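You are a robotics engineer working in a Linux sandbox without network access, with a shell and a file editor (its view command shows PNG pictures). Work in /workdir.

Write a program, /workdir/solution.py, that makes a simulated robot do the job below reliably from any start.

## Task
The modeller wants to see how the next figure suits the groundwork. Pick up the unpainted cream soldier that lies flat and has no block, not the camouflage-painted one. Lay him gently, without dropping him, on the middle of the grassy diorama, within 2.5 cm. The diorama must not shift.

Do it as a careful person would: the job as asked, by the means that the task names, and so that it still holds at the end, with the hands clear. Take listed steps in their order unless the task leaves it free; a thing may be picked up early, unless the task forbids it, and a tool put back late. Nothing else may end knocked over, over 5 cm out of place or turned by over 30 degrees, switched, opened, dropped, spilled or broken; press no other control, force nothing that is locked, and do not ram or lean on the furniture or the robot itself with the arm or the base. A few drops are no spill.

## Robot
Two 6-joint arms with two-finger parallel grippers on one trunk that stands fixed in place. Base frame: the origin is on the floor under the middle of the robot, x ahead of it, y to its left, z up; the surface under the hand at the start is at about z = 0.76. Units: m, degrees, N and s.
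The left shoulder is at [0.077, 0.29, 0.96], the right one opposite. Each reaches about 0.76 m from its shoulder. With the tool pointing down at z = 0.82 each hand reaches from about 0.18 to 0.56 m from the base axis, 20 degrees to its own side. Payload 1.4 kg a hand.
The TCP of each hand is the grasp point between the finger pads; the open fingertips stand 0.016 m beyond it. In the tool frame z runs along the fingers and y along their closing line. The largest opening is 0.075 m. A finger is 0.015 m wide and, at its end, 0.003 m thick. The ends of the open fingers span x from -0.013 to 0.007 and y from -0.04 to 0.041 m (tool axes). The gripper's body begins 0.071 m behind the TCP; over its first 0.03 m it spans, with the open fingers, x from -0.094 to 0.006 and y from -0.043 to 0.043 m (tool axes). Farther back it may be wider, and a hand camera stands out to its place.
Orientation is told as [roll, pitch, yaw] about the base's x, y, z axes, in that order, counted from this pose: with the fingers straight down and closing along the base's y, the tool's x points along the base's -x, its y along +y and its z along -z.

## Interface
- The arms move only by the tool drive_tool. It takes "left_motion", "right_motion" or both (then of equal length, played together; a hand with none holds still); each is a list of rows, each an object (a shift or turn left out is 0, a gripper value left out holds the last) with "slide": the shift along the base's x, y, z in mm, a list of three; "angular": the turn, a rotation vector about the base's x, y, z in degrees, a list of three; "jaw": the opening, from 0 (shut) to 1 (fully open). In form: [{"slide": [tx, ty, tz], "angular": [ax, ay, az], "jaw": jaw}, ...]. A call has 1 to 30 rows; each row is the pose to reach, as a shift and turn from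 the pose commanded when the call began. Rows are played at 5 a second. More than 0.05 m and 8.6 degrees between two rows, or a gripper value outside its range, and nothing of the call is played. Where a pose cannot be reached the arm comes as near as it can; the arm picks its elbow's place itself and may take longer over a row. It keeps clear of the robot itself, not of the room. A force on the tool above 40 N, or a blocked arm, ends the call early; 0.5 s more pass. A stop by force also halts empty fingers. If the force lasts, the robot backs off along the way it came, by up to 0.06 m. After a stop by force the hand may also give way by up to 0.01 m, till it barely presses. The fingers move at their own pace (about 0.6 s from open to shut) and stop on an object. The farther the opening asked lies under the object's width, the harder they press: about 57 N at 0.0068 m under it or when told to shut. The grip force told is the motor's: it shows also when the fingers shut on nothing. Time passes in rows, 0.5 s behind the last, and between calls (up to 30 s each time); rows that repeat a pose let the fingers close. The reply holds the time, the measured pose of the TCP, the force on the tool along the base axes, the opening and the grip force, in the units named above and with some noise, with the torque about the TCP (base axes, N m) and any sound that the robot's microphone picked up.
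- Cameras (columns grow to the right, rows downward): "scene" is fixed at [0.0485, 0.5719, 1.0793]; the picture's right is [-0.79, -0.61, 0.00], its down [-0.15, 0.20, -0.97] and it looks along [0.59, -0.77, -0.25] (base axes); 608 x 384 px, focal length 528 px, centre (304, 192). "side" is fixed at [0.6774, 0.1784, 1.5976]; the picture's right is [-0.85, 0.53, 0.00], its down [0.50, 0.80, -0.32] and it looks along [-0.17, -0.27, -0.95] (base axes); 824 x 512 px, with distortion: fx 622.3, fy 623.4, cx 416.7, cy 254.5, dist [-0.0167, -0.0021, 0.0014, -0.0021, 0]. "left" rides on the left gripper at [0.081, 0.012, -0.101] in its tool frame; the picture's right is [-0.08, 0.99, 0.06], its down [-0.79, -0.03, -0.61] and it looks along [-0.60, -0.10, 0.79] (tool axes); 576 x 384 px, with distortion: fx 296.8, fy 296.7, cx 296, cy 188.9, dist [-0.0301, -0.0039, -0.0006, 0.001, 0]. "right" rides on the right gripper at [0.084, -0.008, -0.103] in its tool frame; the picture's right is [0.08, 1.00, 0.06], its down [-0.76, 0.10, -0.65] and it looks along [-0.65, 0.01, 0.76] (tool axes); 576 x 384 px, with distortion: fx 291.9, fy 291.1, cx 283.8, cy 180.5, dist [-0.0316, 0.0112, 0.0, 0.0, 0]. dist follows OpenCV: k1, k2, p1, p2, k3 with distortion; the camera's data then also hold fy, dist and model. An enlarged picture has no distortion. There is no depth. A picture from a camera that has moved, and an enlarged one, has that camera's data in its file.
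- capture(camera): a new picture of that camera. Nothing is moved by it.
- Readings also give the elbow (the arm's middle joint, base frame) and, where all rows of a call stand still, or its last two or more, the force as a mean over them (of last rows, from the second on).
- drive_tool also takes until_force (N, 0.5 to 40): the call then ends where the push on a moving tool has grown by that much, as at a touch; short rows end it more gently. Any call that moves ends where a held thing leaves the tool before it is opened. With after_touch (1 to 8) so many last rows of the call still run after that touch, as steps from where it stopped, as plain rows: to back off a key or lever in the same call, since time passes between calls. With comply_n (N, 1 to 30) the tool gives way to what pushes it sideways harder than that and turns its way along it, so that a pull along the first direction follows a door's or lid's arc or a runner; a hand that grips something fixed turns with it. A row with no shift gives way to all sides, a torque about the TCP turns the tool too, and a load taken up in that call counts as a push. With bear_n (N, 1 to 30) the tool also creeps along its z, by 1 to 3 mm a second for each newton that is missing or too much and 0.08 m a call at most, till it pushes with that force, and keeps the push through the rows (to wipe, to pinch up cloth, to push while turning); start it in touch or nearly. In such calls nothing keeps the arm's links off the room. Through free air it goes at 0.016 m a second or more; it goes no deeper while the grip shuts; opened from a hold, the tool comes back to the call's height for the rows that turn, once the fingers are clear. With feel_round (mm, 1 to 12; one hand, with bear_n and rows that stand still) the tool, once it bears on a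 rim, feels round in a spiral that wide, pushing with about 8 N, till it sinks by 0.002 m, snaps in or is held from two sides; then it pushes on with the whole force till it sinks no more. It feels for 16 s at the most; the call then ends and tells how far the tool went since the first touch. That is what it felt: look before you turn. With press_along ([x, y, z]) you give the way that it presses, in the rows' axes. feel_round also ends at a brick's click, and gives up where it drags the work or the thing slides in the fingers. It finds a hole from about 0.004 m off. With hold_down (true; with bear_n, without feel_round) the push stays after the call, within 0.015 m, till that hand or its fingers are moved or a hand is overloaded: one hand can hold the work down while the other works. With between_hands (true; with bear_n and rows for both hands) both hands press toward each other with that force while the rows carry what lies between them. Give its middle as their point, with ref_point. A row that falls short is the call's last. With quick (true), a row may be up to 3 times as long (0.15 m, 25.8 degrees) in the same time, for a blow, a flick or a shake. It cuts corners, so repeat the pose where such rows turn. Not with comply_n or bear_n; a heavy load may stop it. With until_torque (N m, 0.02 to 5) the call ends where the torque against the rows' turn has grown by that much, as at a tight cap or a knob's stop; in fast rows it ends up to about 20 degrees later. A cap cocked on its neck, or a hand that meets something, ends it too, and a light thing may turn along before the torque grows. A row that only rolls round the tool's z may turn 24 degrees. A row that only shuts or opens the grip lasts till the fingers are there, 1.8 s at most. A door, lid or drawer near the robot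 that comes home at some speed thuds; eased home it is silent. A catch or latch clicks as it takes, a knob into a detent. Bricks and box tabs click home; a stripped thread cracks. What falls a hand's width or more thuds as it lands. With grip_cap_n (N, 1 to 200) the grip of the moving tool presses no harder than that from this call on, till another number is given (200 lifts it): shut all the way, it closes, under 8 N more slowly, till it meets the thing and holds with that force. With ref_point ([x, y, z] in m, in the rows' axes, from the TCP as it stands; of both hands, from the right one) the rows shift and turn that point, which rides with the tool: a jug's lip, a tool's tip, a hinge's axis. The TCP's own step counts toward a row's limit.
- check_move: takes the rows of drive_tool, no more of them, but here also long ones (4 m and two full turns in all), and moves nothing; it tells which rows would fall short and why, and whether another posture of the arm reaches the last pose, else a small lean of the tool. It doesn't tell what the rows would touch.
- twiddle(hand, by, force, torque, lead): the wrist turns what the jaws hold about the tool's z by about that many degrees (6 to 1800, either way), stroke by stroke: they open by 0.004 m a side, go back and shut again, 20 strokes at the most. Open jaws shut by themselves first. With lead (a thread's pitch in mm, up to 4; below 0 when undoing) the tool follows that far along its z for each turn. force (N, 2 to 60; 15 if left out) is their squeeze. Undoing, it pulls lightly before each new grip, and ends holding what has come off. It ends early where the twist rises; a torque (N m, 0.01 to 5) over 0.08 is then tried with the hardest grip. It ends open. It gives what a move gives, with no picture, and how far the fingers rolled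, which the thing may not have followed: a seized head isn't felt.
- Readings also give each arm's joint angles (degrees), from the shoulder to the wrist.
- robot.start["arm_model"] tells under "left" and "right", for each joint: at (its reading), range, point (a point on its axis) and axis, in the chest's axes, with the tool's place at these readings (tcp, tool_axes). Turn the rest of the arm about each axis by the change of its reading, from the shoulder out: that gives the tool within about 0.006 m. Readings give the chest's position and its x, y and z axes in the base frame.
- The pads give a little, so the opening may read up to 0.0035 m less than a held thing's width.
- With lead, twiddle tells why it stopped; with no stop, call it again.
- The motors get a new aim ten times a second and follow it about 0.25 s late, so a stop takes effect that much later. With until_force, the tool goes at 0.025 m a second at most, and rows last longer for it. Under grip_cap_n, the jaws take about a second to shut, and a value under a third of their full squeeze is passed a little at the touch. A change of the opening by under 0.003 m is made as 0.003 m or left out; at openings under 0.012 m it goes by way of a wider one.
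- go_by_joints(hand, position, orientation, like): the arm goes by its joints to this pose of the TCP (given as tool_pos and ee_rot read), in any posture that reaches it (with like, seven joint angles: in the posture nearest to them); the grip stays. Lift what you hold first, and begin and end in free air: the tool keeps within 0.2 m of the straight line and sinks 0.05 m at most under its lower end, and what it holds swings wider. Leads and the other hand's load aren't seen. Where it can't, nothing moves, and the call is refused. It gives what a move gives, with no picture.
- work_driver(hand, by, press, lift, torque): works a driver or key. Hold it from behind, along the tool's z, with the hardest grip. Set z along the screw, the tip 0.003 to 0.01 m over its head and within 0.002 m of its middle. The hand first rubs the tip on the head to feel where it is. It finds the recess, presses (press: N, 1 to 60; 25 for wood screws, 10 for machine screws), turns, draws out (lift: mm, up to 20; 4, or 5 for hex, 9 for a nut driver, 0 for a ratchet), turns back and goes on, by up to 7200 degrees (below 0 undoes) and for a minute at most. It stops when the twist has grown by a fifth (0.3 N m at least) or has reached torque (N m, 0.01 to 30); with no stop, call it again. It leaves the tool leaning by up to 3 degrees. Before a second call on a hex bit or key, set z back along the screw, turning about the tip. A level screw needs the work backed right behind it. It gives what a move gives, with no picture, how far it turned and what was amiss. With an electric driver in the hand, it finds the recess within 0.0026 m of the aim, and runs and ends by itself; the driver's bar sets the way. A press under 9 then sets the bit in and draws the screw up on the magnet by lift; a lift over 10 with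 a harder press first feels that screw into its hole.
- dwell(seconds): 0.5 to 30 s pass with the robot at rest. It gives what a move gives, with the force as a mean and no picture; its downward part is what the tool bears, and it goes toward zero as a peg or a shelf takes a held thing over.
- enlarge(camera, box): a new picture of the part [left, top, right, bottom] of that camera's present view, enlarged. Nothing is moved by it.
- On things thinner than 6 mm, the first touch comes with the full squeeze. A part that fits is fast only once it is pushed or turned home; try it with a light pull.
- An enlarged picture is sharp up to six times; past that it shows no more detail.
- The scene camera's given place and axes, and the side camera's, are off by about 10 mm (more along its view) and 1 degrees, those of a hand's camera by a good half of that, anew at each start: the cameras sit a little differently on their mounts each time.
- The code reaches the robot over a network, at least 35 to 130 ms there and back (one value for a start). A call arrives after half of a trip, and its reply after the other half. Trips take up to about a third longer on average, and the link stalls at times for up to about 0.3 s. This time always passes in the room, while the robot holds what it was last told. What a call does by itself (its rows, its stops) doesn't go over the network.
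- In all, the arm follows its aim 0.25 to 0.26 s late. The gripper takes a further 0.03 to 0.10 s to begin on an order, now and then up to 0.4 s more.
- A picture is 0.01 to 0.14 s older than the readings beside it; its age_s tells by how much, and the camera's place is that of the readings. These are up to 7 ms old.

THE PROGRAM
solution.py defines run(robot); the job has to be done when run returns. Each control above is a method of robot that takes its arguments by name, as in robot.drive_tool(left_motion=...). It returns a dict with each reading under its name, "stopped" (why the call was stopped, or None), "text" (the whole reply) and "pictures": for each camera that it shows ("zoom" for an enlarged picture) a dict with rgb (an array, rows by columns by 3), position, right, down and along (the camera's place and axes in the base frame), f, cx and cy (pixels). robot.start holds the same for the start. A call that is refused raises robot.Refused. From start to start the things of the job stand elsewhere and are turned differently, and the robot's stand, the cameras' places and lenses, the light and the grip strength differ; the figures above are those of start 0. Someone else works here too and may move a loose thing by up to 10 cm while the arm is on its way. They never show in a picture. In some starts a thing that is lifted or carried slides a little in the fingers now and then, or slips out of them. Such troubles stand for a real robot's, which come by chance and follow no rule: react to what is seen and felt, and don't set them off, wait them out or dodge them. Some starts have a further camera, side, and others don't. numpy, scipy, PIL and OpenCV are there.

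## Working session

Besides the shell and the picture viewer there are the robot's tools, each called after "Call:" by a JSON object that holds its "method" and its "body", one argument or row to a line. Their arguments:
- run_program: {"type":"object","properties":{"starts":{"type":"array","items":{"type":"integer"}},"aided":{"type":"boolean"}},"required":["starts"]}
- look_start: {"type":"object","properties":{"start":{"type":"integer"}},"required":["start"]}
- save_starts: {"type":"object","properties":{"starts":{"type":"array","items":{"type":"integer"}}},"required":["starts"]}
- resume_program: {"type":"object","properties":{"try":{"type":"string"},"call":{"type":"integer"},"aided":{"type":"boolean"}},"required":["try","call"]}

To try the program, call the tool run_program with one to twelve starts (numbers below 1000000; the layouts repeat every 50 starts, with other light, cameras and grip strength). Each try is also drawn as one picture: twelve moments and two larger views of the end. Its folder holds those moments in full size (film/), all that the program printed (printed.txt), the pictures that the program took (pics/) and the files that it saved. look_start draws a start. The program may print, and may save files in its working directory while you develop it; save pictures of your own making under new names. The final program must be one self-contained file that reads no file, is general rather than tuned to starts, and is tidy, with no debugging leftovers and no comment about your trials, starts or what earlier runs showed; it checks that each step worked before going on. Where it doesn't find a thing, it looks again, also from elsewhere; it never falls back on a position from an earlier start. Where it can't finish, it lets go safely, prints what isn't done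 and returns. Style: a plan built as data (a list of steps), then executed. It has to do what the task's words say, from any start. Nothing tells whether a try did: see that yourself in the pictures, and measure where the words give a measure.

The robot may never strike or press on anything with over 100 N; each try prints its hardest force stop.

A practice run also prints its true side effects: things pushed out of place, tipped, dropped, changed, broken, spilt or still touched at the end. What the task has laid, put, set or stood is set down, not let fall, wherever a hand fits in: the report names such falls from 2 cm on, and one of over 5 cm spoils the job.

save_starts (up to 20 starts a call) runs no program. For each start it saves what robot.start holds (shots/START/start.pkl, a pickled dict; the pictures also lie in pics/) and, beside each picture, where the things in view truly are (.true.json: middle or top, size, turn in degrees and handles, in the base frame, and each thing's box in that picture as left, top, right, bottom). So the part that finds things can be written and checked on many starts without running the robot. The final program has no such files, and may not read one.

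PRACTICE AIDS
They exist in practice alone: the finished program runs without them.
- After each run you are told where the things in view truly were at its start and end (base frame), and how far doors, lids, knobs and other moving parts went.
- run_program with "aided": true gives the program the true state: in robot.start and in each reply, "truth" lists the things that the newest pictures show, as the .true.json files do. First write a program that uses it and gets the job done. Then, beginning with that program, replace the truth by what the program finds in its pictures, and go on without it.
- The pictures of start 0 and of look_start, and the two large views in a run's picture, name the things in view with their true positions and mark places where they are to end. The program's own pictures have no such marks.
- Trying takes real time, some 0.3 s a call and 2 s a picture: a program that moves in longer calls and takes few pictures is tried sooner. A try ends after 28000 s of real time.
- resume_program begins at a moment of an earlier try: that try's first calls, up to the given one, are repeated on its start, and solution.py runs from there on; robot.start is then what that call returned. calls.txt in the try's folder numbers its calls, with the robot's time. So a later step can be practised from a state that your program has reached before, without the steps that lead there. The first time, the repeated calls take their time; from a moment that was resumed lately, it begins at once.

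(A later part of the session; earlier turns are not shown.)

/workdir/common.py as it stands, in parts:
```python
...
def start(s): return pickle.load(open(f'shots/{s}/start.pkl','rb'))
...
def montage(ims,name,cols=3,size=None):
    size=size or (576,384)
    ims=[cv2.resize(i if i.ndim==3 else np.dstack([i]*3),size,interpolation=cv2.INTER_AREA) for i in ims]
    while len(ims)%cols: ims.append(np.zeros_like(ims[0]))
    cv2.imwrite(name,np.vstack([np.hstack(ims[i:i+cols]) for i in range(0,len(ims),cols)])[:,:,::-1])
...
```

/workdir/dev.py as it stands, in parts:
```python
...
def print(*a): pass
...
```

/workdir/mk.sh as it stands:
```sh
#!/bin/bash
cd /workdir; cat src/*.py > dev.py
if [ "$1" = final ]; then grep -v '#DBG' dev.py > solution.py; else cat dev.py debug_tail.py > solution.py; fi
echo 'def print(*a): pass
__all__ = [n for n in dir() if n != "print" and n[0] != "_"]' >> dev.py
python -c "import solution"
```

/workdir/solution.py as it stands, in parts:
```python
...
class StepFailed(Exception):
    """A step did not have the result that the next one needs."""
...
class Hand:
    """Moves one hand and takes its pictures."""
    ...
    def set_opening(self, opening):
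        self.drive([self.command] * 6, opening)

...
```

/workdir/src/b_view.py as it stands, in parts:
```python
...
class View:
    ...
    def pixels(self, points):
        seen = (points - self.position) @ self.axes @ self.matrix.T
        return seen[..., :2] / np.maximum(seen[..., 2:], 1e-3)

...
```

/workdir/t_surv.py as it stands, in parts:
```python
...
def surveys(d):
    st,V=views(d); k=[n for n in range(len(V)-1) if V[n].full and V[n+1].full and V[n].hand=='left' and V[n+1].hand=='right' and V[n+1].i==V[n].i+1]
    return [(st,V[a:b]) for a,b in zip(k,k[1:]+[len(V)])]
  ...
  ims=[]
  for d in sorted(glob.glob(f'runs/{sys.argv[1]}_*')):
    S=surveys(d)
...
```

Call:
{"method": "run_program", "body": {
  "starts": [1000,6030,7037,405,414,416,420,432,434,439],
  "aided": true
}}

```text
start 1000: the program ran to its end; ended at 133 s after 58 calls; force stops 0; side effects: none; picture: runs/018_start1000/film.png
truly, at the start (base frame, m): unpainted figurine middle [0.657, -0.081, 0.768], turned -93.0 degrees; grassy diorama middle [0.616, 0.11, 0.771], turned 86.0 degrees; decal water dish middle [0.497, -0.368, 0.773], turned -75.0 degrees; sand decal sheet middle [0.638, -0.173, 0.763], its own corners [[0.576, -0.112, 0.763], [0.566, -0.219, 0.763], [0.702, -0.232, 0.763], [0.711, -0.141, 0.763]], 100% lying open; green decal sheet middle [0.664, -0.188, 0.764], its own corners [[0.596, -0.117, 0.765], [0.584, -0.242, 0.765], [0.732, -0.257, 0.764], [0.745, -0.132, 0.764]], 100% lying open; blue paper towel middle [0.669, -0.039, 0.763], its own corners [[0.572, 0.248, 0.763], [0.518, -0.301, 0.763], [0.748, -0.324, 0.763], [0.831, 0.222, 0.763]], 100% lying open; red round paint brush middle [0.659, 0.314, 0.762], turned -5.0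 degrees; camouflaged figurine middle [0.74, -0.11, 0.794], turned -135.0 degrees; blue mop dusting brush middle [0.661, 0.339, 0.764], turned -6.0 degrees; water warmer switch middle [0.511, -0.48, 0.782], turned to -7.0 degrees (shut -7.0, open 7.0); black flat pigment brush middle [0.663, 0.364, 0.763], turned -7.0 degrees; mixing cup middle [0.63, -0.419, 0.778], turned -67.0 degrees; yellow liner brush middle [0.666, 0.389, 0.762], turned -6.0 degrees; green craft mat middle [0.749, -0.02, 0.761], turned -96.0 degrees; tank crew box lid middle [0.813, -0.157, 0.872], turned to -0.0 degrees (shut 0.0, open 170.0)
truly, at the end (base frame, m): unpainted figurine middle [0.604, 0.099, 0.782], turned -66.0 degrees; grassy diorama middle [0.616, 0.11, 0.771], turned 86.0 degrees; decal water dish middle [0.497, -0.368, 0.773], turned -75.0 degrees; sand decal sheet middle [0.638, -0.173, 0.763], its own corners [[0.576, -0.112, 0.763], [0.566, -0.219, 0.763], [0.702, -0.232, 0.763], [0.711, -0.141, 0.763]], 100% lying open; green decal sheet middle [0.664, -0.188, 0.764], its own corners [[0.596, -0.117, 0.765], [0.584, -0.242, 0.765], [0.732, -0.257, 0.764], [0.745, -0.132, 0.764]], 100% lying open; blue paper towel middle [0.669, -0.039, 0.763], its own corners [[0.572, 0.248, 0.763], [0.518, -0.301, 0.763], [0.748, -0.324, 0.763], [0.831, 0.222, 0.763]], 100% lying open
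truly, parts that move: water warmer switch turns from -7 (shut) to 7 (open) degrees: -7 at the start, -7 to -7 on the way, -7 at the end; tank crew box lid turns from 0 (shut) to 170 (open) degrees: -0 at the start, -0 to -0 on the way, -0 at the end
The soldier lies 1.4 cm from the middle of the diorama. cpu 37

start 6030: the program ran to its end; ended at 138 s after 63 calls; force stops 0; side effects: none; picture: runs/018_start6030/film.png
truly, at the start (base frame, m): unpainted figurine middle [0.543, -0.038, 0.762], turned -82.0 degrees; grassy diorama middle [0.52, 0.162, 0.765], turned -74.0 degrees; water warmer switch middle [0.475, -0.458, 0.776], turned to -7.0 degrees (shut -7.0, open 7.0); decal water dish middle [0.445, -0.356, 0.767], turned -122.0 degrees; water warmer middle [0.526, -0.478, 0.763], turned -85.0 degrees; square beech plinth middle [0.573, -0.61, 0.765], turned -124.0 degrees; sanding block middle [0.52, -0.735, 0.769], turned 5.0 degrees; mixing cup middle [0.622, -0.34, 0.772], turned -130.0 degrees; red round paint brush middle [0.47, 0.35, 0.756], turned 6.0 degrees; blue mop dusting brush middle [0.459, 0.378, 0.758], turned 3.0 degrees; black flat pigment brush middle [0.465, 0.4, 0.757], turned 4.0 degrees; wooden stirrer middle [0.659, -0.341, 0.754], turned -73.0 degrees; blue paper towel middle [0.547, 0.006, 0.757], its own corners [[0.398, 0.269, 0.757], [0.448, -0.281, 0.757], [0.679, -0.259, 0.757], [0.657, 0.293, 0.757]], 100% lying open; yellow liner brush middle [0.463, 0.425, 0.756], turned 5.0 degrees; spray button middle [0.596, -0.803, 0.881], slid to -0.0 (shut 0.0, open 0.003); primer spray can middle [0.596, -0.803, 0.813], turned -85.0 degrees
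truly, at the end (base frame, m): unpainted figurine middle [0.52, 0.16, 0.776], turned -113.0 degrees; grassy diorama middle [0.52, 0.162, 0.765], turned -74.0 degrees; sand decal sheet middle [0.541, -0.133, 0.757], its own corners [[0.47, -0.084, 0.757], [0.48, -0.19, 0.757], [0.616, -0.178, 0.757], [0.608, -0.087, 0.757]], 100% lying open; green decal sheet middle [0.57, -0.142, 0.758], its own corners [[0.49, -0.085, 0.759], [0.502, -0.21, 0.759], [0.65, -0.197, 0.758], [0.639, -0.072, 0.758]], 100% lying open; decal water dish middle [0.445, -0.356, 0.767], turned -122.0 degrees; blue paper towel middle [0.547, 0.006, 0.757], its own corners [[0.398, 0.269, 0.757], [0.448, -0.281, 0.757], [0.679, -0.259, 0.757], [0.657, 0.293, 0.757]], 100% lying open; red round paint brush middle [0.47, 0.35, 0.756], turned 6.0 degrees; camouflaged figurine middle [0.63, -0.051, 0.788], turned -124.0 degrees; blue mop dusting brush middle [0.459, 0.378, 0.758], turned 3.0 degrees; tank crew box lid middle [0.711, -0.083, 0.86], turned to -0.0 degrees (shut 0.0, open 170.0); black flat pigment brush middle [0.465, 0.4, 0.757], turned 4.0 degrees; yellow liner brush middle [0.463, 0.425, 0.756], turned 5.0 degrees; green craft mat middle [0.622, 0.039, 0.755], turned -85.0 degrees; water warmer switch middle [0.475, -0.458, 0.776], turned to -7.0 degrees (shut -7.0, open 7.0); tank barrel middle [0.494, 0.495, 0.811], turned to -0.0 degrees (shut 0.0, open 20.0); mixing cup middle [0.622, -0.34, 0.772], turned -130.0 degrees
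truly, parts that move: water warmer switch turns from -7 (shut) to 7 (open) degrees: -7 at the start, -7 to -7 on the way, -7 at the end; spray button slides from 0 (shut) to 3 (open) mm: -0 at the start, -0 to -0 on the way, -0 at the end; tank barrel turns from 0 (shut) to 20 (open) degrees: -0 at the start, -0 to -0 on the way, -0 at the end; right turret hatch turns from 0 (shut) to 110 (open) degrees: -0 at the start, -0 to -0 on the way, -0 at the end; tank turret turns from 0 (shut) to 90 (open) degrees: -0 at the start, -0 to -0 on the way, -0 at the end; tank crew box lid turns from 0 (shut) to 170 (open) degrees: -0 at the start, -0 to -0 on the way, -0 at the end
The soldier lies 0.2 cm from the middle of the diorama. cpu 33

start 7037: the program ran to its end; ended at 138 s after 63 calls; force stops 0; side effects: none; picture: runs/018_start7037/film.png
truly, at the start (base frame, m): unpainted figurine middle [0.581, -0.001, 0.762], turned -81.0 degrees; grassy diorama middle [0.513, 0.268, 0.765], turned -175.0 degrees; sand decal sheet middle [0.581, -0.096, 0.757], its own corners [[0.508, -0.048, 0.757], [0.52, -0.154, 0.757], [0.656, -0.14, 0.757], [0.646, -0.049, 0.757]], 100% lying open; green decal sheet middle [0.609, -0.104, 0.758], its own corners [[0.529, -0.049, 0.759], [0.542, -0.174, 0.759], [0.691, -0.158, 0.758], [0.677, -0.033, 0.758]], 100% lying open; blue paper towel middle [0.584, 0.043, 0.757], its own corners [[0.43, 0.304, 0.757], [0.49, -0.245, 0.757], [0.72, -0.22, 0.757], [0.689, 0.332, 0.757]], 100% lying open; decal water dish middle [0.522, -0.329, 0.767], turned -90.0 degrees; camouflaged figurine middle [0.668, -0.013, 0.788], turned -123.0 degrees; red round paint brush middle [0.502, 0.386, 0.756], turned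 7.0 degrees; black flat pigment brush middle [0.478, 0.432, 0.757], turned 9.0 degrees; green craft mat middle [0.659, 0.077, 0.755], turned -84.0 degrees; mixing cup middle [0.637, -0.306, 0.772], turned -51.0 degrees; blue mop dusting brush middle [0.499, 0.411, 0.758], turned 6.0 degrees; water warmer switch middle [0.52, -0.422, 0.776], turned to -7.0 degrees (shut -7.0, open 7.0); tank crew box lid middle [0.749, -0.043, 0.867], turned to -0.0 degrees (shut 0.0, open 170.0); tank crew box middle [0.751, -0.043, 0.812], turned -98.0 degrees
truly, at the end (base frame, m): unpainted figurine middle [0.511, 0.267, 0.774], turned -99.0 degrees; grassy diorama middle [0.513, 0.268, 0.765], turned -175.0 degrees; sand decal sheet middle [0.581, -0.096, 0.757], its own corners [[0.508, -0.048, 0.757], [0.52, -0.154, 0.757], [0.656, -0.14, 0.757], [0.646, -0.049, 0.757]], 100% lying open; decal water dish middle [0.522, -0.329, 0.767], turned -90.0 degrees; green decal sheet middle [0.609, -0.104, 0.758], its own corners [[0.529, -0.049, 0.759], [0.542, -0.174, 0.759], [0.691, -0.158, 0.758], [0.677, -0.033, 0.758]], 100% lying open; blue paper towel middle [0.584, 0.043, 0.757], its own corners [[0.43, 0.304, 0.757], [0.49, -0.245, 0.757], [0.72, -0.22, 0.757], [0.689, 0.332, 0.757]], 100% lying open; red round paint brush middle [0.502, 0.386, 0.756], turned 7.0 degrees; black flat pigment brush middle [0.478, 0.432, 0.757], turned 9.0 degrees; blue mop dusting brush middle [0.499, 0.411, 0.758], turned 6.0 degrees; camouflaged figurine middle [0.668, -0.013, 0.788], turned -123.0 degrees; water warmer switch middle [0.52, -0.422, 0.776], turned to -7.0 degrees (shut -7.0, open 7.0); mixing cup middle [0.637, -0.306, 0.772], turned -51.0 degrees
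truly, parts that move: water warmer switch turns from -7 (shut) to 7 (open) degrees: -7 at the start, -7 to -7 on the way, -7 at the end; tank crew box lid turns from 0 (shut) to 170 (open) degrees: -0 at the start, -0 to -0 on the way, -0 at the end; right turret hatch turns from 0 (shut) to 110 (open) degrees: -0 at the start, -0 to -0 on the way, -0 at the end; tank turret turns from 0 (shut) to 90 (open) degrees: -0 at the start, -0 to -0 on the way, -0 at the end
The soldier lies 0.1 cm from the middle of the diorama. cpu 34

start 405: the program ran to its end; ended at 144 s after 74 calls; force stops 0; side effects: none; picture: runs/018_start405/film.png
truly, at the start (base frame, m): unpainted figurine middle [0.602, -0.095, 0.777], turned -88.0 degrees; grassy diorama middle [0.577, 0.077, 0.78], turned -86.0 degrees; red round paint brush middle [0.571, 0.299, 0.771], turned 0.0 degrees; blue mop dusting brush middle [0.572, 0.324, 0.773], turned -1.0 degrees; black flat pigment brush middle [0.546, 0.365, 0.772], turned -1.0 degrees; blue paper towel middle [0.61, -0.052, 0.772], its own corners [[0.49, 0.226, 0.772], [0.481, -0.326, 0.772], [0.712, -0.33, 0.772], [0.751, 0.222, 0.772]], 100% lying open; yellow liner brush middle [0.528, 0.425, 0.771], turned -14.0 degrees; sand decal sheet middle [0.59, -0.189, 0.772], its own corners [[0.524, -0.133, 0.772], [0.522, -0.239, 0.772], [0.659, -0.242, 0.772], [0.661, -0.15, 0.772]], 100% lying open; green decal sheet middle [0.617, -0.201, 0.773], its own corners [[0.544, -0.136, 0.774], [0.542, -0.262, 0.774], [0.691, -0.264, 0.773], [0.693, -0.139, 0.773]], 100% lying open; green craft mat middle [0.689, -0.027, 0.77], turned -91.0 degrees; decal water dish middle [0.515, -0.414, 0.782], turned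 -78.0 degrees; right turret hatch middle [0.575, 0.518, 0.837], turned to -0.0 degrees (shut 0.0, open 110.0); camouflaged figurine middle [0.687, -0.117, 0.803], turned -130.0 degrees; dark earth jar lid middle [0.766, 0.017, 0.808], turned -84.0 degrees; rinsing jar middle [0.734, 0.346, 0.804], turned -73.0 degrees
truly, at the end (base frame, m): unpainted figurine middle [0.57, 0.075, 0.791], turned -56.0 degrees; grassy diorama middle [0.577, 0.077, 0.78], turned -86.0 degrees; sand decal sheet middle [0.59, -0.188, 0.772], its own corners [[0.524, -0.131, 0.772], [0.522, -0.238, 0.772], [0.659, -0.241, 0.772], [0.661, -0.15, 0.772]], 100% lying open; blue paper towel middle [0.61, -0.052, 0.772], its own corners [[0.49, 0.226, 0.772], [0.481, -0.324, 0.772], [0.712, -0.329, 0.772], [0.751, 0.222, 0.772]], 100% lying open; green decal sheet middle [0.617, -0.2, 0.773], its own corners [[0.544, -0.134, 0.774], [0.541, -0.26, 0.774], [0.691, -0.263, 0.773], [0.693, -0.138, 0.773]], 100% lying open; red round paint brush middle [0.571, 0.299, 0.771], turned 0.0 degrees; black flat pigment brush middle [0.546, 0.365, 0.772], turned -1.0 degrees; camouflaged figurine middle [0.687, -0.117, 0.803], turned -131.0 degrees; blue mop dusting brush middle [0.572, 0.324, 0.773], turned -1.0 degrees; decal water dish middle [0.515, -0.414, 0.782], turned -78.0 degrees; yellow liner brush middle [0.528, 0.425, 0.771], turned -14.0 degrees
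truly, parts that move: right turret hatch turns from 0 (shut) to 110 (open) degrees: -0 at the start, -0 to -0 on the way, -0 at the end; water warmer switch turns from -7 (shut) to 7 (open) degrees: -7 at the start, -7 to -7 on the way, -7 at the end; tank crew box lid turns from 0 (shut) to 170 (open) degrees: -0 at the start, -0 to -0 on the way, -0 at the end
The soldier lies 0.4 cm from the middle of the diorama. cpu 35

start 414: the program ran to its end; ended at 136 s after 68 calls; force stops 0; side effects: none; picture: runs/018_start414/film.png
truly, at the start (base frame, m): unpainted figurine middle [0.553, -0.047, 0.763], turned -89.0 degrees; grassy diorama middle [0.538, 0.08, 0.766], turned 178.0 degrees; sand decal sheet middle [0.539, -0.14, 0.758], its own corners [[0.474, -0.083, 0.758], [0.47, -0.189, 0.758], [0.607, -0.195, 0.758], [0.61, -0.103, 0.758]], 100% lying open; decal water dish middle [0.411, -0.358, 0.768], turned -101.0 degrees; green decal sheet middle [0.566, -0.153, 0.759], its own corners [[0.494, -0.086, 0.76], [0.489, -0.212, 0.76], [0.638, -0.218, 0.759], [0.643, -0.092, 0.759]], 100% lying open; blue paper towel middle [0.562, -0.004, 0.758], its own corners [[0.449, 0.277, 0.758], [0.427, -0.275, 0.758], [0.658, -0.284, 0.758], [0.709, 0.266, 0.758]], 100% lying open; camouflaged figurine middle [0.637, -0.071, 0.789], turned -132.0 degrees; red round paint brush middle [0.531, 0.348, 0.757], turned -2.0 degrees; water warmer switch middle [0.43, -0.454, 0.777], turned to -7.0 degrees (shut -7.0, open 7.0); blue mop dusting brush middle [0.532, 0.373, 0.759], turned -2.0 degrees; tank crew box lid middle [0.713, -0.113, 0.868], turned to -0.0 degrees (shut 0.0, open 170.0); mixing cup middle [0.599, -0.362, 0.773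], turned -47.0 degrees; green craft mat middle [0.641, 0.02, 0.756], turned -92.0 degrees; water warmer middle [0.478, -0.481, 0.764], turned -92.0 degrees
truly, at the end (base frame, m): unpainted figurine middle [0.539, 0.08, 0.776], turned -60.0 degrees; grassy diorama middle [0.538, 0.08, 0.766], turned 178.0 degrees; sand decal sheet middle [0.539, -0.14, 0.758], its own corners [[0.474, -0.083, 0.758], [0.47, -0.189, 0.758], [0.607, -0.195, 0.758], [0.61, -0.103, 0.758]], 100% lying open; green decal sheet middle [0.566, -0.153, 0.759], its own corners [[0.494, -0.086, 0.76], [0.489, -0.212, 0.76], [0.638, -0.218, 0.759], [0.643, -0.092, 0.759]], 100% lying open; decal water dish middle [0.411, -0.358, 0.768], turned -101.0 degrees; blue paper towel middle [0.562, -0.004, 0.758], its own corners [[0.449, 0.277, 0.758], [0.427, -0.275, 0.758], [0.658, -0.284, 0.758], [0.709, 0.266, 0.758]], 100% lying open; camouflaged figurine middle [0.637, -0.071, 0.789], turned -132.0 degrees; tank crew box lid middle [0.713, -0.113, 0.868], turned to -0.0 degrees (shut 0.0, open 170.0); red round paint brush middle [0.531, 0.348, 0.757], turned -2.0 degrees; blue mop dusting brush middle [0.532, 0.373, 0.759], turned -2.0 degrees; water warmer switch middle [0.43, -0.454, 0.777], turned to -7.0 degrees (shut -7.0, open 7.0); tank crew box middle [0.714, -0.114, 0.813], turned -107.0 degrees; green craft mat middle [0.641, 0.02, 0.756], turned -92.0 degrees; mixing cup middle [0.599, -0.362, 0.773], turned -47.0 degrees
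truly, parts that move: water warmer switch turns from -7 (shut) to 7 (open) degrees: -7 at the start, -7 to -7 on the way, -7 at the end; tank crew box lid turns from 0 (shut) to 170 (open) degrees: -0 at the start, -0 to -0 on the way, -0 at the end
The soldier lies 0.1 cm from the middle of the diorama. cpu 33

start 416: the program ran to its end; ended at 140 s after 68 calls; force stops 0; side effects: none; picture: runs/018_start416/film.png
truly, at the start (base frame, m): unpainted figurine middle [0.585, -0.103, 0.769], turned -83.0 degrees; grassy diorama middle [0.577, 0.117, 0.771], turned -88.0 degrees; red round paint brush middle [0.523, 0.287, 0.763], turned 4.0 degrees; blue mop dusting brush middle [0.521, 0.312, 0.765], turned 4.0 degrees; black flat pigment brush middle [0.519, 0.336, 0.764], turned 3.0 degrees; yellow liner brush middle [0.499, 0.361, 0.763], turned 3.0 degrees; blue paper towel middle [0.59, -0.06, 0.764], its own corners [[0.448, 0.207, 0.764], [0.484, -0.343, 0.764], [0.715, -0.328, 0.764], [0.708, 0.225, 0.764]], 100% lying open; sand decal sheet middle [0.581, -0.198, 0.764], its own corners [[0.511, -0.147, 0.764], [0.518, -0.254, 0.764], [0.655, -0.245, 0.764], [0.649, -0.154, 0.764]], 100% lying open; green craft mat middle [0.666, -0.028, 0.762], turned -86.0 degrees; green decal sheet middle [0.609, -0.208, 0.764], its own corners [[0.531, -0.149, 0.765], [0.539, -0.275, 0.765], [0.688, -0.265, 0.765], [0.68, -0.139, 0.765]], 100% lying open; decal water dish middle [0.471, -0.417, 0.774], turned -117.0 degrees; right turret hatch middle [0.576, 0.46, 0.829], turned to -0.0 degrees (shut 0.0, open 110.0)
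truly, at the end (base frame, m): unpainted figurine middle [0.574, 0.118, 0.783], turned -53.0 degrees; grassy diorama middle [0.577, 0.117, 0.771], turned -88.0 degrees; sand decal sheet middle [0.581, -0.198, 0.764], its own corners [[0.511, -0.147, 0.764], [0.518, -0.254, 0.764], [0.655, -0.245, 0.764], [0.649, -0.154, 0.764]], 100% lying open; blue paper towel middle [0.59, -0.06, 0.764], its own corners [[0.448, 0.208, 0.764], [0.484, -0.343, 0.764], [0.715, -0.328, 0.764], [0.708, 0.225, 0.764]], 100% lying open; red round paint brush middle [0.523, 0.287, 0.763], turned 4.0 degrees; green decal sheet middle [0.609, -0.208, 0.764], its own corners [[0.531, -0.149, 0.766], [0.539, -0.274, 0.765], [0.688, -0.265, 0.765], [0.68, -0.139, 0.765]], 100% lying open; black flat pigment brush middle [0.519, 0.336, 0.764], turned 3.0 degrees; yellow liner brush middle [0.499, 0.361, 0.763], turned 3.0 degrees; blue mop dusting brush middle [0.521, 0.312, 0.765], turned 4.0 degrees; camouflaged figurine middle [0.672, -0.119, 0.795], turned -126.0 degrees; decal water dish middle [0.471, -0.417, 0.774], turned -117.0 degrees; green craft mat middle [0.666, -0.028, 0.762], turned -86.0 degrees; tank crew box lid middle [0.751, -0.152, 0.872], turned to -0.0 degrees (shut 0.0, open 170.0); right turret hatch middle [0.576, 0.46, 0.829], turned to -0.0 degrees (shut 0.0, open 110.0)
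truly, parts that move: right turret hatch turns from 0 (shut) to 110 (open) degrees: -0 at the start, -0 to -0 on the way, -0 at the end; tank turret turns from 0 (shut) to 90 (open) degrees: -0 at the start, -0 to -0 on the way, -0 at the end; tank crew box lid turns from 0 (shut) to 170 (open) degrees: -0 at the start, -0 to -0 on the way, -0 at the end
The soldier lies 0.3 cm from the middle of the diorama. cpu 35

start 420: the program ran to its end; ended at 140 s after 69 calls; force stops 0; side effects: none; picture: runs/018_start420/film.png
truly, at the start (base frame, m): unpainted figurine middle [0.504, -0.165, 0.763], turned -94.0 degrees; grassy diorama middle [0.481, 0.022, 0.766], turned -118.0 degrees; red round paint brush middle [0.513, 0.231, 0.758], turned -6.0 degrees; blue paper towel middle [0.517, -0.122, 0.758], its own corners [[0.425, 0.166, 0.758], [0.361, -0.382, 0.758], [0.591, -0.409, 0.758], [0.684, 0.136, 0.758]], 100% lying open; blue mop dusting brush middle [0.516, 0.255, 0.759], turned -7.0 degrees; sand decal sheet middle [0.483, -0.256, 0.759], its own corners [[0.423, -0.194, 0.759], [0.41, -0.3, 0.759], [0.547, -0.316, 0.759], [0.557, -0.225, 0.759]], 100% lying open; black flat pigment brush middle [0.518, 0.28, 0.758], turned -8.0 degrees; green decal sheet middle [0.509, -0.271, 0.759], its own corners [[0.442, -0.199, 0.76], [0.428, -0.324, 0.76], [0.576, -0.342, 0.759], [0.591, -0.217, 0.759]], 100% lying open; green craft mat middle [0.597, -0.105, 0.756], turned -97.0 degrees; yellow liner brush middle [0.528, 0.322, 0.757], turned -20.0 degrees; camouflaged figurine middle [0.587, -0.195, 0.79], turned -136.0 degrees; decal water dish middle [0.398, -0.457, 0.768], turned -104.0 degrees; dark earth jar lid middle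 [0.678, -0.069, 0.795], turned -90.0 degrees; tank crew box lid middle [0.658, -0.243, 0.871], turned to -0.0 degrees (shut 0.0, open 170.0); dark earth pigment jar middle [0.68, -0.069, 0.774], turned -90.0 degrees; dry mud jar lid middle [0.671, -0.115, 0.795], turned -100.0 degrees
truly, at the end (base frame, m): unpainted figurine middle [0.481, 0.02, 0.778], turned -56.0 degrees; grassy diorama middle [0.481, 0.022, 0.766], turned -118.0 degrees; blue paper towel middle [0.517, -0.122, 0.758], its own corners [[0.425, 0.166, 0.758], [0.361, -0.382, 0.758], [0.591, -0.409, 0.758], [0.684, 0.136, 0.758]], 100% lying open; sand decal sheet middle [0.483, -0.256, 0.759], its own corners [[0.423, -0.194, 0.759], [0.41, -0.3, 0.759], [0.547, -0.316, 0.759], [0.557, -0.225, 0.759]], 100% lying open; camouflaged figurine middle [0.587, -0.195, 0.79], turned -136.0 degrees; green decal sheet middle [0.509, -0.271, 0.759], its own corners [[0.442, -0.199, 0.76], [0.428, -0.324, 0.76], [0.576, -0.342, 0.759], [0.591, -0.217, 0.759]], 100% lying open; tank crew box lid middle [0.658, -0.243, 0.871], turned to -0.0 degrees (shut 0.0, open 170.0); green craft mat middle [0.597, -0.105, 0.756], turned -97.0 degrees; red round paint brush middle [0.513, 0.231, 0.758], turned -6.0 degrees; black flat pigment brush middle [0.518, 0.28, 0.758], turned -8.0 degrees; blue mop dusting brush middle [0.516, 0.255, 0.759], turned -7.0 degrees; rust jar lid middle [0.662, -0.154, 0.795], turned -95.0 degrees; dry mud jar lid middle [0.671, -0.115, 0.795], turned -100.0 degrees; tank crew box middle [0.66, -0.243, 0.815], turned -111.0 degrees; yellow liner brush middle [0.528, 0.322, 0.757], turned -20.0 degrees; dark earth jar lid middle [0.678, -0.069, 0.795], turned -90.0 degrees
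truly, parts that move: tank crew box lid turns from 0 (shut) to 170 (open) degrees: -0 at the start, -0 to -0 on the way, -0 at the end
The soldier lies 0.2 cm from the middle of the diorama. cpu 35

start 432: the program ran to its end; ended at 139 s after 62 calls; force stops 0; side effects: none; picture: runs/018_start432/film.png
truly, at the start (base frame, m): unpainted figurine middle [0.584, -0.041, 0.773], turned -84.0 degrees; grassy diorama middle [0.529, 0.182, 0.777], turned 70.0 degrees; red round paint brush middle [0.524, 0.35, 0.768], turned 4.0 degrees; sand decal sheet middle [0.579, -0.135, 0.769], its own corners [[0.509, -0.084, 0.769], [0.515, -0.191, 0.769], [0.652, -0.183, 0.769], [0.647, -0.092, 0.769]], 100% lying open; blue mop dusting brush middle [0.523, 0.375, 0.77], turned 3.0 degrees; black flat pigment brush middle [0.485, 0.42, 0.769], turned -1.0 degrees; blue paper towel middle [0.589, 0.003, 0.769], its own corners [[0.449, 0.271, 0.769], [0.481, -0.28, 0.769], [0.712, -0.267, 0.769], [0.709, 0.286, 0.769]], 100% lying open; green decal sheet middle [0.607, -0.145, 0.77], its own corners [[0.529, -0.086, 0.771], [0.536, -0.212, 0.771], [0.686, -0.203, 0.77], [0.678, -0.078, 0.77]], 100% lying open; yellow liner brush middle [0.489, 0.472, 0.768], turned -12.0 degrees; camouflaged figurine middle [0.671, -0.057, 0.8], turned -126.0 degrees; green craft mat middle [0.666, 0.034, 0.767], turned -87.0 degrees; decal water dish middle [0.542, -0.363, 0.779], turned -44.0 degrees; right turret hatch middle [0.573, 0.522, 0.834], turned to -0.0 degrees (shut 0.0, open 110.0); tank crew box lid middle [0.75, -0.091, 0.882], turned to -0.0 degrees (shut 0.0, open 170.0); dark earth jar lid middle [0.739, 0.083, 0.805], turned -80.0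 degrees; tank turret middle [0.58, 0.536, 0.823], turned to -0.0 degrees (shut 0.0, open 90.0)
truly, at the end (base frame, m): unpainted figurine middle [0.533, 0.18, 0.788], turned -103.0 degrees; grassy diorama middle [0.529, 0.182, 0.777], turned 70.0 degrees; sand decal sheet middle [0.579, -0.135, 0.769], its own corners [[0.509, -0.084, 0.769], [0.515, -0.191, 0.769], [0.652, -0.183, 0.769], [0.647, -0.092, 0.769]], 100% lying open; green decal sheet middle [0.607, -0.145, 0.77], its own corners [[0.529, -0.086, 0.771], [0.536, -0.212, 0.771], [0.686, -0.203, 0.77], [0.678, -0.078, 0.77]], 100% lying open; blue paper towel middle [0.589, 0.003, 0.769], its own corners [[0.449, 0.271, 0.769], [0.481, -0.28, 0.769], [0.712, -0.267, 0.769], [0.709, 0.286, 0.769]], 100% lying open; decal water dish middle [0.542, -0.363, 0.779], turned -44.0 degrees; camouflaged figurine middle [0.671, -0.057, 0.8], turned -126.0 degrees; red round paint brush middle [0.524, 0.35, 0.768], turned 4.0 degrees; black flat pigment brush middle [0.485, 0.42, 0.769], turned -1.0 degrees; blue mop dusting brush middle [0.523, 0.375, 0.77], turned 3.0 degrees; tank crew box lid middle [0.75, -0.091, 0.882], turned to -0.0 degrees (shut 0.0, open 170.0); water warmer switch middle [0.501, -0.458, 0.787], turned to -7.0 degrees (shut -7.0, open 7.0)
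truly, parts that move: right turret hatch turns from 0 (shut) to 110 (open) degrees: -0 at the start, -0 to -0 on the way, -0 at the end; tank crew box lid turns from 0 (shut) to 170 (open) degrees: -0 at the start, -0 to -0 on the way, -0 at the end; tank turret turns from 0 (shut) to 90 (open) degrees: -0 at the start, -0 to -0 on the way, -0 at the end; water warmer switch turns from -7 (shut) to 7 (open) degrees: -7 at the start, -7 to -7 on the way, -7 at the end
The soldier lies 0.5 cm from the middle of the diorama. cpu 34

start 434: the program ran to its end; ended at 138 s after 65 calls; force stops 0; side effects: none; picture: runs/018_start434/film.png
truly, at the start (base frame, m): unpainted figurine middle [0.577, -0.06, 0.777], turned -83.0 degrees; grassy diorama middle [0.548, 0.13, 0.78], turned 74.0 degrees; red round paint brush middle [0.508, 0.329, 0.771], turned 5.0 degrees; blue mop dusting brush middle [0.507, 0.354, 0.773], turned 5.0 degrees; yellow liner brush middle [0.436, 0.414, 0.771], turned 27.0 degrees; sand decal sheet middle [0.574, -0.154, 0.772], its own corners [[0.503, -0.105, 0.772], [0.511, -0.211, 0.772], [0.648, -0.201, 0.772], [0.641, -0.109, 0.772]], 100% lying open; black flat pigment brush middle [0.516, 0.38, 0.772], turned 11.0 degrees; blue paper towel middle [0.581, -0.016, 0.772], its own corners [[0.435, 0.249, 0.772], [0.479, -0.301, 0.772], [0.709, -0.283, 0.772], [0.695, 0.269, 0.772]], 100% lying open; green decal sheet middle [0.602, -0.164, 0.773], its own corners [[0.523, -0.106, 0.774], [0.533, -0.232, 0.774], [0.682, -0.22, 0.773], [0.672, -0.095, 0.773]], 100% lying open; camouflaged figurine middle [0.664, -0.074, 0.803], turned -125.0 degrees; decal water dish middle [0.553, -0.376, 0.782], turned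 -71.0 degrees; rinsing jar middle [0.646, 0.388, 0.804], turned -62.0 degrees; green craft mat middle [0.656, 0.016, 0.77], turned -85.0 degrees; dark earth jar lid middle [0.729, 0.067, 0.808], turned -78.0 degrees; softener cap middle [0.755, 0.139, 0.82], turned -82.0 degrees; tank crew box lid middle [0.743, -0.107, 0.883], turned to -0.0 degrees (shut 0.0, open 170.0)
truly, at the end (base frame, m): unpainted figurine middle [0.547, 0.129, 0.791], turned -50.0 degrees; grassy diorama middle [0.548, 0.13, 0.78], turned 74.0 degrees; sand decal sheet middle [0.574, -0.154, 0.772], its own corners [[0.503, -0.105, 0.772], [0.511, -0.211, 0.772], [0.648, -0.201, 0.772], [0.64, -0.109, 0.772]], 100% lying open; green decal sheet middle [0.602, -0.164, 0.773], its own corners [[0.523, -0.106, 0.774], [0.533, -0.232, 0.774], [0.682, -0.22, 0.773], [0.672, -0.095, 0.773]], 100% lying open; blue paper towel middle [0.581, -0.016, 0.772], its own corners [[0.435, 0.249, 0.772], [0.479, -0.301, 0.772], [0.709, -0.283, 0.772], [0.695, 0.269, 0.772]], 100% lying open; red round paint brush middle [0.508, 0.329, 0.771], turned 5.0 degrees; yellow liner brush middle [0.436, 0.414, 0.771], turned 27.0 degrees; blue mop dusting brush middle [0.507, 0.354, 0.773], turned 5.0 degrees; camouflaged figurine middle [0.664, -0.074, 0.803], turned -125.0 degrees; black flat pigment brush middle [0.516, 0.38, 0.772], turned 11.0 degrees; decal water dish middle [0.553, -0.376, 0.782], turned -71.0 degrees; tank crew box lid middle [0.743, -0.107, 0.883], turned to -0.0 degrees (shut 0.0, open 170.0); green craft mat middle [0.656, 0.016, 0.77], turned -85.0 degrees
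truly, parts that move: tank crew box lid turns from 0 (shut) to 170 (open) degrees: -0 at the start, -0 to -0 on the way, -0 at the end; water warmer switch turns from -7 (shut) to 7 (open) degrees: -7 at the start, -7 to -7 on the way, -7 at the end; right turret hatch turns from 0 (shut) to 110 (open) degrees: -0 at the start, -0 to -0 on the way, -0 at the end
The soldier lies 0.2 cm from the middle of the diorama. cpu 35

start 439: the program ran to its end; ended at 134 s after 63 calls; force stops 0; side effects: none; picture: runs/018_start439/film.png
truly, at the start (base frame, m): unpainted figurine middle [0.527, -0.119, 0.777], turned -90.0 degrees; grassy diorama middle [0.478, 0.06, 0.78], turned 72.0 degrees; sand decal sheet middle [0.513, -0.212, 0.773], its own corners [[0.448, -0.155, 0.773], [0.444, -0.261, 0.773], [0.581, -0.267, 0.773], [0.585, -0.176, 0.773]], 100% lying open; green decal sheet middle [0.54, -0.225, 0.773], its own corners [[0.468, -0.158, 0.774], [0.463, -0.284, 0.774], [0.612, -0.29, 0.773], [0.617, -0.165, 0.773]], 100% lying open; blue paper towel middle [0.537, -0.076, 0.772], its own corners [[0.424, 0.205, 0.772], [0.401, -0.346, 0.772], [0.632, -0.356, 0.772], [0.684, 0.194, 0.772]], 100% lying open; decal water dish middle [0.394, -0.432, 0.782], turned -90.0 degrees; camouflaged figurine middle [0.612, -0.143, 0.804], turned -132.0 degrees; red round paint brush middle [0.507, 0.276, 0.772], turned -2.0 degrees; tank crew box lid middle [0.687, -0.185, 0.878], turned to -0.0 degrees (shut 0.0, open 170.0); blue mop dusting brush middle [0.508, 0.301, 0.773], turned -2.0 degrees; black flat pigment brush middle [0.509, 0.326, 0.772], turned -3.0 degrees; green craft mat middle [0.616, -0.053, 0.77], turned -92.0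 degrees; tank crew box middle [0.689, -0.186, 0.825], turned -107.0 degrees; water warmer switch middle [0.404, -0.526, 0.791], turned to -7.0 degrees (shut -7.0, open 7.0); yellow liner brush middle [0.483, 0.39, 0.771], turned -9.0 degrees; rust jar lid middle [0.684, -0.097, 0.809], turned -90.0 degrees
truly, at the end (base frame, m): unpainted figurine middle [0.481, 0.06, 0.791], turned -48.0 degrees; grassy diorama middle [0.478, 0.06, 0.78], turned 72.0 degrees; sand decal sheet middle [0.513, -0.212, 0.773], its own corners [[0.448, -0.154, 0.773], [0.444, -0.261, 0.773], [0.581, -0.267, 0.773], [0.585, -0.175, 0.773]], 100% lying open; blue paper towel middle [0.537, -0.076, 0.772], its own corners [[0.424, 0.205, 0.772], [0.401, -0.346, 0.772], [0.632, -0.356, 0.772], [0.684, 0.194, 0.772]], 100% lying open; green decal sheet middle [0.54, -0.225, 0.773], its own corners [[0.468, -0.158, 0.774], [0.463, -0.284, 0.774], [0.612, -0.29, 0.773], [0.618, -0.164, 0.773]], 100% lying open; camouflaged figurine middle [0.612, -0.143, 0.804], turned -132.0 degrees; red round paint brush middle [0.507, 0.276, 0.772], turned -2.0 degrees; blue mop dusting brush middle [0.508, 0.301, 0.773], turned -2.0 degrees; black flat pigment brush middle [0.509, 0.326, 0.772], turned -3.0 degrees; tank crew box lid middle [0.687, -0.185, 0.878], turned to -0.0 degrees (shut 0.0, open 170.0); green craft mat middle [0.616, -0.053, 0.77], turned -92.0 degrees; yellow liner brush middle [0.483, 0.39, 0.771], turned -9.0 degrees; decal water dish middle [0.394, -0.432, 0.782], turned -90.0 degrees; rust jar lid middle [0.684, -0.097, 0.809], turned -90.0 degrees; tank crew box middle [0.689, -0.186, 0.825], turned -107.0 degrees; right turret hatch middle [0.53, 0.479, 0.837], turned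 to -0.0 degrees (shut 0.0, open 110.0)
truly, parts that move: tank crew box lid turns from 0 (shut) to 170 (open) degrees: -0 at the start, -0 to -0 on the way, -0 at the end; water warmer switch turns from -7 (shut) to 7 (open) degrees: -7 at the start, -7 to -7 on the way, -7 at the end; right turret hatch turns from 0 (shut) to 110 (open) degrees: -0 at the start, -0 to -0 on the way, -0 at the end; tank turret turns from 0 (shut) to 90 (open) degrees: -0 at the start, -0 to -0 on the way, -0 at the end; left turret hatch turns from 0 (shut) to 110 (open) degrees: -0 at the start, -0 to -0 on the way, -0 at the end
The soldier lies 0.3 cm from the middle of the diorama. cpu 35
```

```bash
cd /workdir && python rep.py 018 | cut -c1-400; grep "^sink" runs/018_start405/out.txt; cp -r src src_018
```

```text
018_start1000 ['r42/10', 'r42/9'] like ['0.86', '0.82'] grip [('0.0129', '[-3.6 -1.1  3.5]')] overs 1 s(n11 min-0.0 end-0.0 e53) s(n11 min-0.0 end-0.0 e38) release [ 0.  0. -3.] off [-12. -11.] moved {}
018_start405 ['r42/0', 'r42/0'] like ['0.85', '0.83', '0.84'] grip [('0.0133', '[ 2.2 -0.5  2.9]')] overs 1 s(n22 min-1.9 end-1.5 e78) s(n14 min-1.3 end-1.3 e53) release [-2.  2. -1.] off [-7. -2.] moved {}
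018_start414 ['r36/3', 'r39/2'] like ['0.86', '0.86'] grip [('0.0101', '[ 1.1 -0.8  3. ]')] overs 1 s(n17 min-0.1 end-0.1 e80) s(n15 min-0.3 end-0.3 e59) release [ 1. -3. -4.] off [1. 0.] moved {}
018_start416 ['r42/6', 'r42/6'] like ['0.84', '0.85', '0.85'] grip [('0.0101', '[-1.2 -0.7  4.9]')] overs 1 s(n15 min-0.1 end-0.1 e89) s(n15 min-1.4 end-1.4 e42) release [-1.  2.  0.] off [-3.  1.] moved {}
018_start420 ['r28/-3', 'r28/-3'] like ['0.83', '0.83'] grip [('0.0112', '[1.6 0.6 4.3]')] overs 1 s(n17 min-0.4 end-0.4 e101) s(n16 min-1.1 end-1.1 e80) release [ 1. -2. -3.] off [ 0. -2.] moved {}
018_start432 ['l42/-2', 'l42/-4'] like ['0.85', '0.85'] grip [('0.0115', '[-3.5  0.8  3.5]')] overs 1 s(n13 min-0.4 end-0.4 e58) s(n13 min-0.0 end-0.0 e115) release [ 0.  1. -1.] off [ 4. -2.] moved {}
018_start434 ['r42/7', 'r42/7'] like ['0.86', '0.86', '0.86'] grip [('0.0096', '[-0.9  1.4  3.8]')] overs 1 s(n16 min-1.3 end-1.3 e86) s(n11 min-0.0 end-0.0 e46) release [0. 0. 0.] off [-1. -1.] moved {}
018_start439 ['r28/0', 'r28/0'] like ['0.86', '0.85'] grip [('0.0143', '[-1.6  0.4  2.8]')] overs 1 s(n15 min-0.1 end-0.1 e84) s(n12 min-0.1 end-0.1 e65) release [ 1.  1. -2.] off [3. 0.] moved {}
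018_start6030 ['l36/0', 'l36/9'] like ['0.86', '0.86'] grip [('0.013', '[ 2.4 -1.2  1.9]')] overs 1 s(n14 min-1.3 end-1.3 e58) s(n13 min-0.2 end-0.2 e111) release [ 0.  0. -1.] off [ 0. -2.] moved {}
018_start7037 ['l36/0', 'l39/-2'] like ['0.85', '0.84'] grip [('0.0132', '[ 1.9 -0.3  1.8]')] overs 1 s(n14 min-0.7 end-0.7 e57) s(n13 min-1.4 end-1.4 e115) release [ 0. -1. -3.] off [-2. -1.] moved {}
sink [34.1, 30.4, 27.1, 24.2, 18.5, 12.8, 7.3, 7.5, 5.2, 4.0, 4.1, 3.1, 3.1, 1.0, 1.1, 0.9, 0.2, 0.3, -1.9, -1.7, -1.7, -1.5] elbow 78.4
sink [17.6, 16.4, 10.3, 7.1, 5.6, 3.0, 3.3, 3.4, 2.2, 1.7, 0.1, 0.3, 0.2, -1.3] elbow 53.3
```

```bash
cd /workdir && cat > t_held.py <<'E'
import sys
from t_surv import *
ims=[]
for d in sorted(glob.glob(f'runs/{sys.argv[1]}_*')):
    st,V=surveys(d)[0]; v=V[-1]; c=v.pixels(v.tip); s=v.rgb.shape[1]/576
    im=cv2.resize(cv2.getRectSubPix(v.rgb,(int(130*s),int(110*s)),tuple(map(float,c))),(325,275),interpolation=cv2.INTER_CUBIC)
    import re; cv2.putText(im,d[14:]+' '+re.findall(r'\ngrip (\S+)',open(d+'/out.txt').read())[0],(4,16),0,.55,(255,255,255),2); ims.append(im)
montage(ims,'v/a.png',5 if len(ims)<=10 else 4,(325,275)); print(v.rgb.shape)
E
python t_held.py 018
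```

```text
(384, 576, 3)
```

View /workdir/v/a.png

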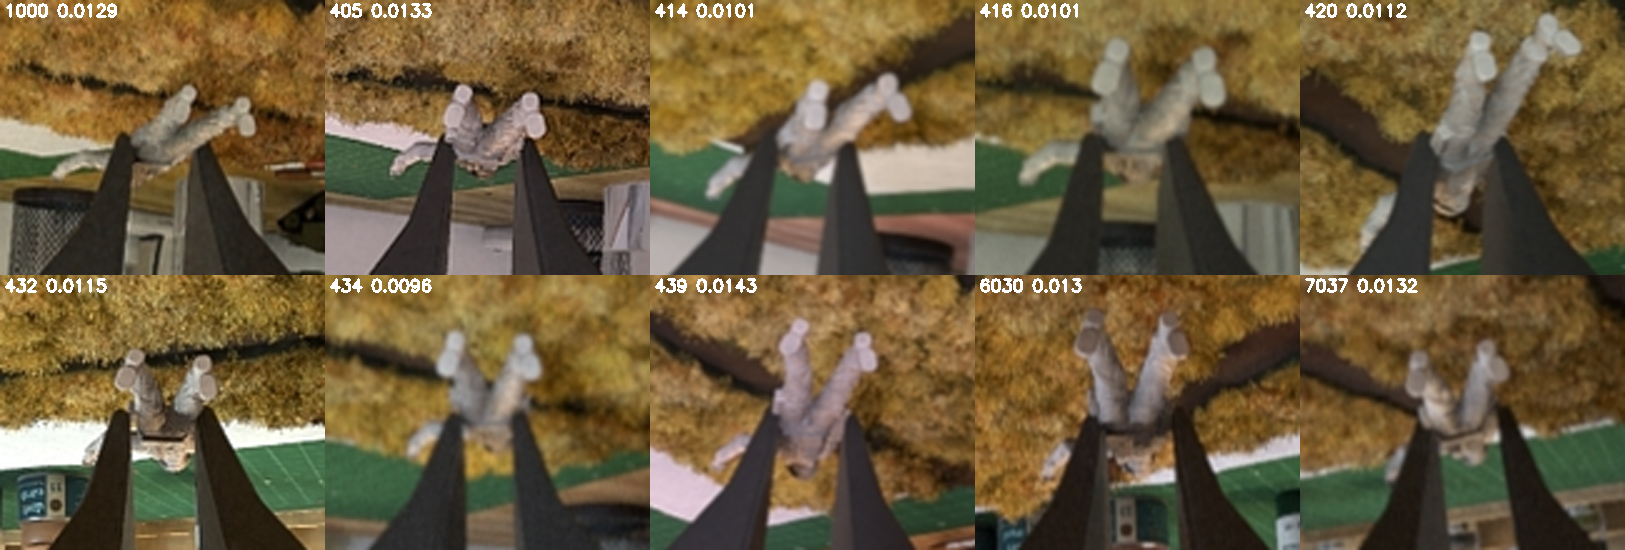

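```bash
cd /workdir && cat scatter_tail.py; cat mkset.py; cat t_sol.py | head -40
```

```text
_plan = build_plan
def build_plan(job):
    """Practice only: first lay him on other spots near where he was, to test finding and gripping him there."""
    plan = _plan(job); lay_pose = job.lay_pose; check = job.check; choose = job.choose; S = {'n': 0}
    rng = np.random.default_rng(int(abs(job.hands['left'].command[0][0]) * 1e6))
    def my_choose():
        S.setdefault('home', job.soldier.hips.copy())
        S['to'] = S['home'] + rng.uniform(.05, .1) * towards(rng.uniform(150, 295)); S['turn'] = rng.uniform(-25, 25)
        choose()
    def my_lay_pose():
        if S['n'] >= 4: return lay_pose()
        return np.r_[S['to'][:2], job.bench.height + HOVER_HEIGHT], tool_axes(job.route.lay_yaw, job.route.lean)
    carry = job.carry
    def my_carry():
        if S['n'] < 4: job.route.lay_yaw = heading(S['to'] - job.hand.arm.points[0]) + S['turn']
        carry()
    def my_check():
        S['n'] += 1; check()
    job.lay_pose = my_lay_pose
    for s in plan:
        s.action = {'choose': my_choose, 'check': my_check, 'carry': my_carry}.get(s.action.__name__, s.action)
    return plan
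PATIENCE = 7
import sys
from t_surv import *
from multiprocessing import Pool
cv2.setNumThreads(1)
def one(d):
    out=[]
    try: S=surveys(d)
    except Exception as e: print(d,e); return out
    for n,(st,V) in enumerate(S):
        if n>3 and n<len(S)-1 and len(V)<=8 and not any(v.full for v in V[2:]): continue
        B=Bench({h:Arm(st,h) for h in HANDS}); B.add(V[0]); B.add(V[1])
        D=find_diorama(V[0],B.height)
        if not D: continue
        B.pin_diorama(D,V[0]); B.add(V[2])
        for k,v in enumerate(V):
            if k>2 and v.full:
                if v.truth['unpainted figurine']['centre'][2]>B.height+.03: break
                B.add(v)
            elif k>2: v.set_twist(V[v.hand=='right'].twist)
            T=v.truth; f=T['unpainted figurine']; c=np.array(f['centre'])+(B.diorama.middle-T['grassy diorama']['centre'])*[1,1,0]; c[2]=B.ground(c)[0]
            if k==2: continue
            b=Bench(None); b.unknowns=B.unknowns.copy(); b.diorama=Diorama(B.diorama.middle,B.diorama.yaw)
            import copy; w=copy.copy(v); w.marks=w.looks=w.truth=None
            out.append(dict(run=d[5:8]+'_'+d[14:],n=n,kind='wide' if k<2 else 'close' if v.full else 'zoom',view=w,bench=b,at=c,yaw=f['yaw']+90))
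    return out
if __name__=='__main__':
    with Pool(4) as p: R=sum(p.map(one,sorted(sum([glob.glob(f'runs/{a}_*') for a in sys.argv[1:]],[]))),[])
    pickle.dump(R,open('set.pkl','wb')); print(len(R))
from common import *; from dev import *; import time,sys
np.set_printoptions(suppress=True,linewidth=200,precision=1)
ALL=pickle.load(open('all.pkl','rb'))
ims=[]
for s,(B,V) in ALL.items():
    for k in sys.argv[1:]:
        v=V[k]; t=v.truth.get('unpainted figurine') or V['after' if 'end' in k else 'fig_right'].truth['unpainted figurine']; c=np.array(t['centre'])
        t0=time.time()
        lo,hi=(WORK_AREA if k in('survey_right','survey_left','end_left') else (c-.15,c+.15))
        G=soldier_guesses(v,B,lo,hi,3); t1=time.time()
        print(s,k,'%.1fs'%(t1-t0),end='')
        for g in G:
            f=fit_soldier(v,g); ok=np.linalg.norm((f.hips-c)[:2])<.025
            print(' |','**' if ok else '','%.2f %.2f c%.2f'%(g.likeness,f.dbg[3],f.dbg[2]),end='')
            if ok: print(' yaw %.0f f%d s%.2f'%(f.yaw-t['yaw']-90,f.face,f.size),end='')
            if not ok and f.likeness<.6: continue
            im=cv2.resize(f.dbg[0],(240,150)); m=cv2.resize(f.dbg[1],(240,150))>.5; im[m&~ndimage.binary_erosion(m)]=255,0,0
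            cv2.putText(im,'%.2f'%f.likeness,(2,20),0,.7,(255,0,255),2); ims.append(im)
        print(' %.1fs'%(time.time()-t1))
montage(ims,'v/a.png',7,(200,125))
```

```bash
cd /workdir && cat > slip_tail.py <<'E'

_drive = Hand.drive; _S = {'done': False}
def drive(self, poses, jaw=None):
    """Practice only: lose him once on the way, to test the recovery."""
    if not _S['done'] and self.holding and jaw is None and np.linalg.norm(poses[-1][0] - poses[0][0]) > .08:
        _S['done'] = True
        rng = np.random.default_rng(int(abs(self.robot.start['left_tool_pos'][0]) * 1e6))
        _drive(self, poses[:int(len(poses) * rng.uniform(.25, .8))])
        self.set_opening(.03); self.set_opening(0)
        raise StepFailed('practice slip')
    _drive(self, poses, jaw)
Hand.drive = drive
PATIENCE = 7
E
./mk.sh && cat slip_tail.py >> solution.py
```

```text
(no output)
```

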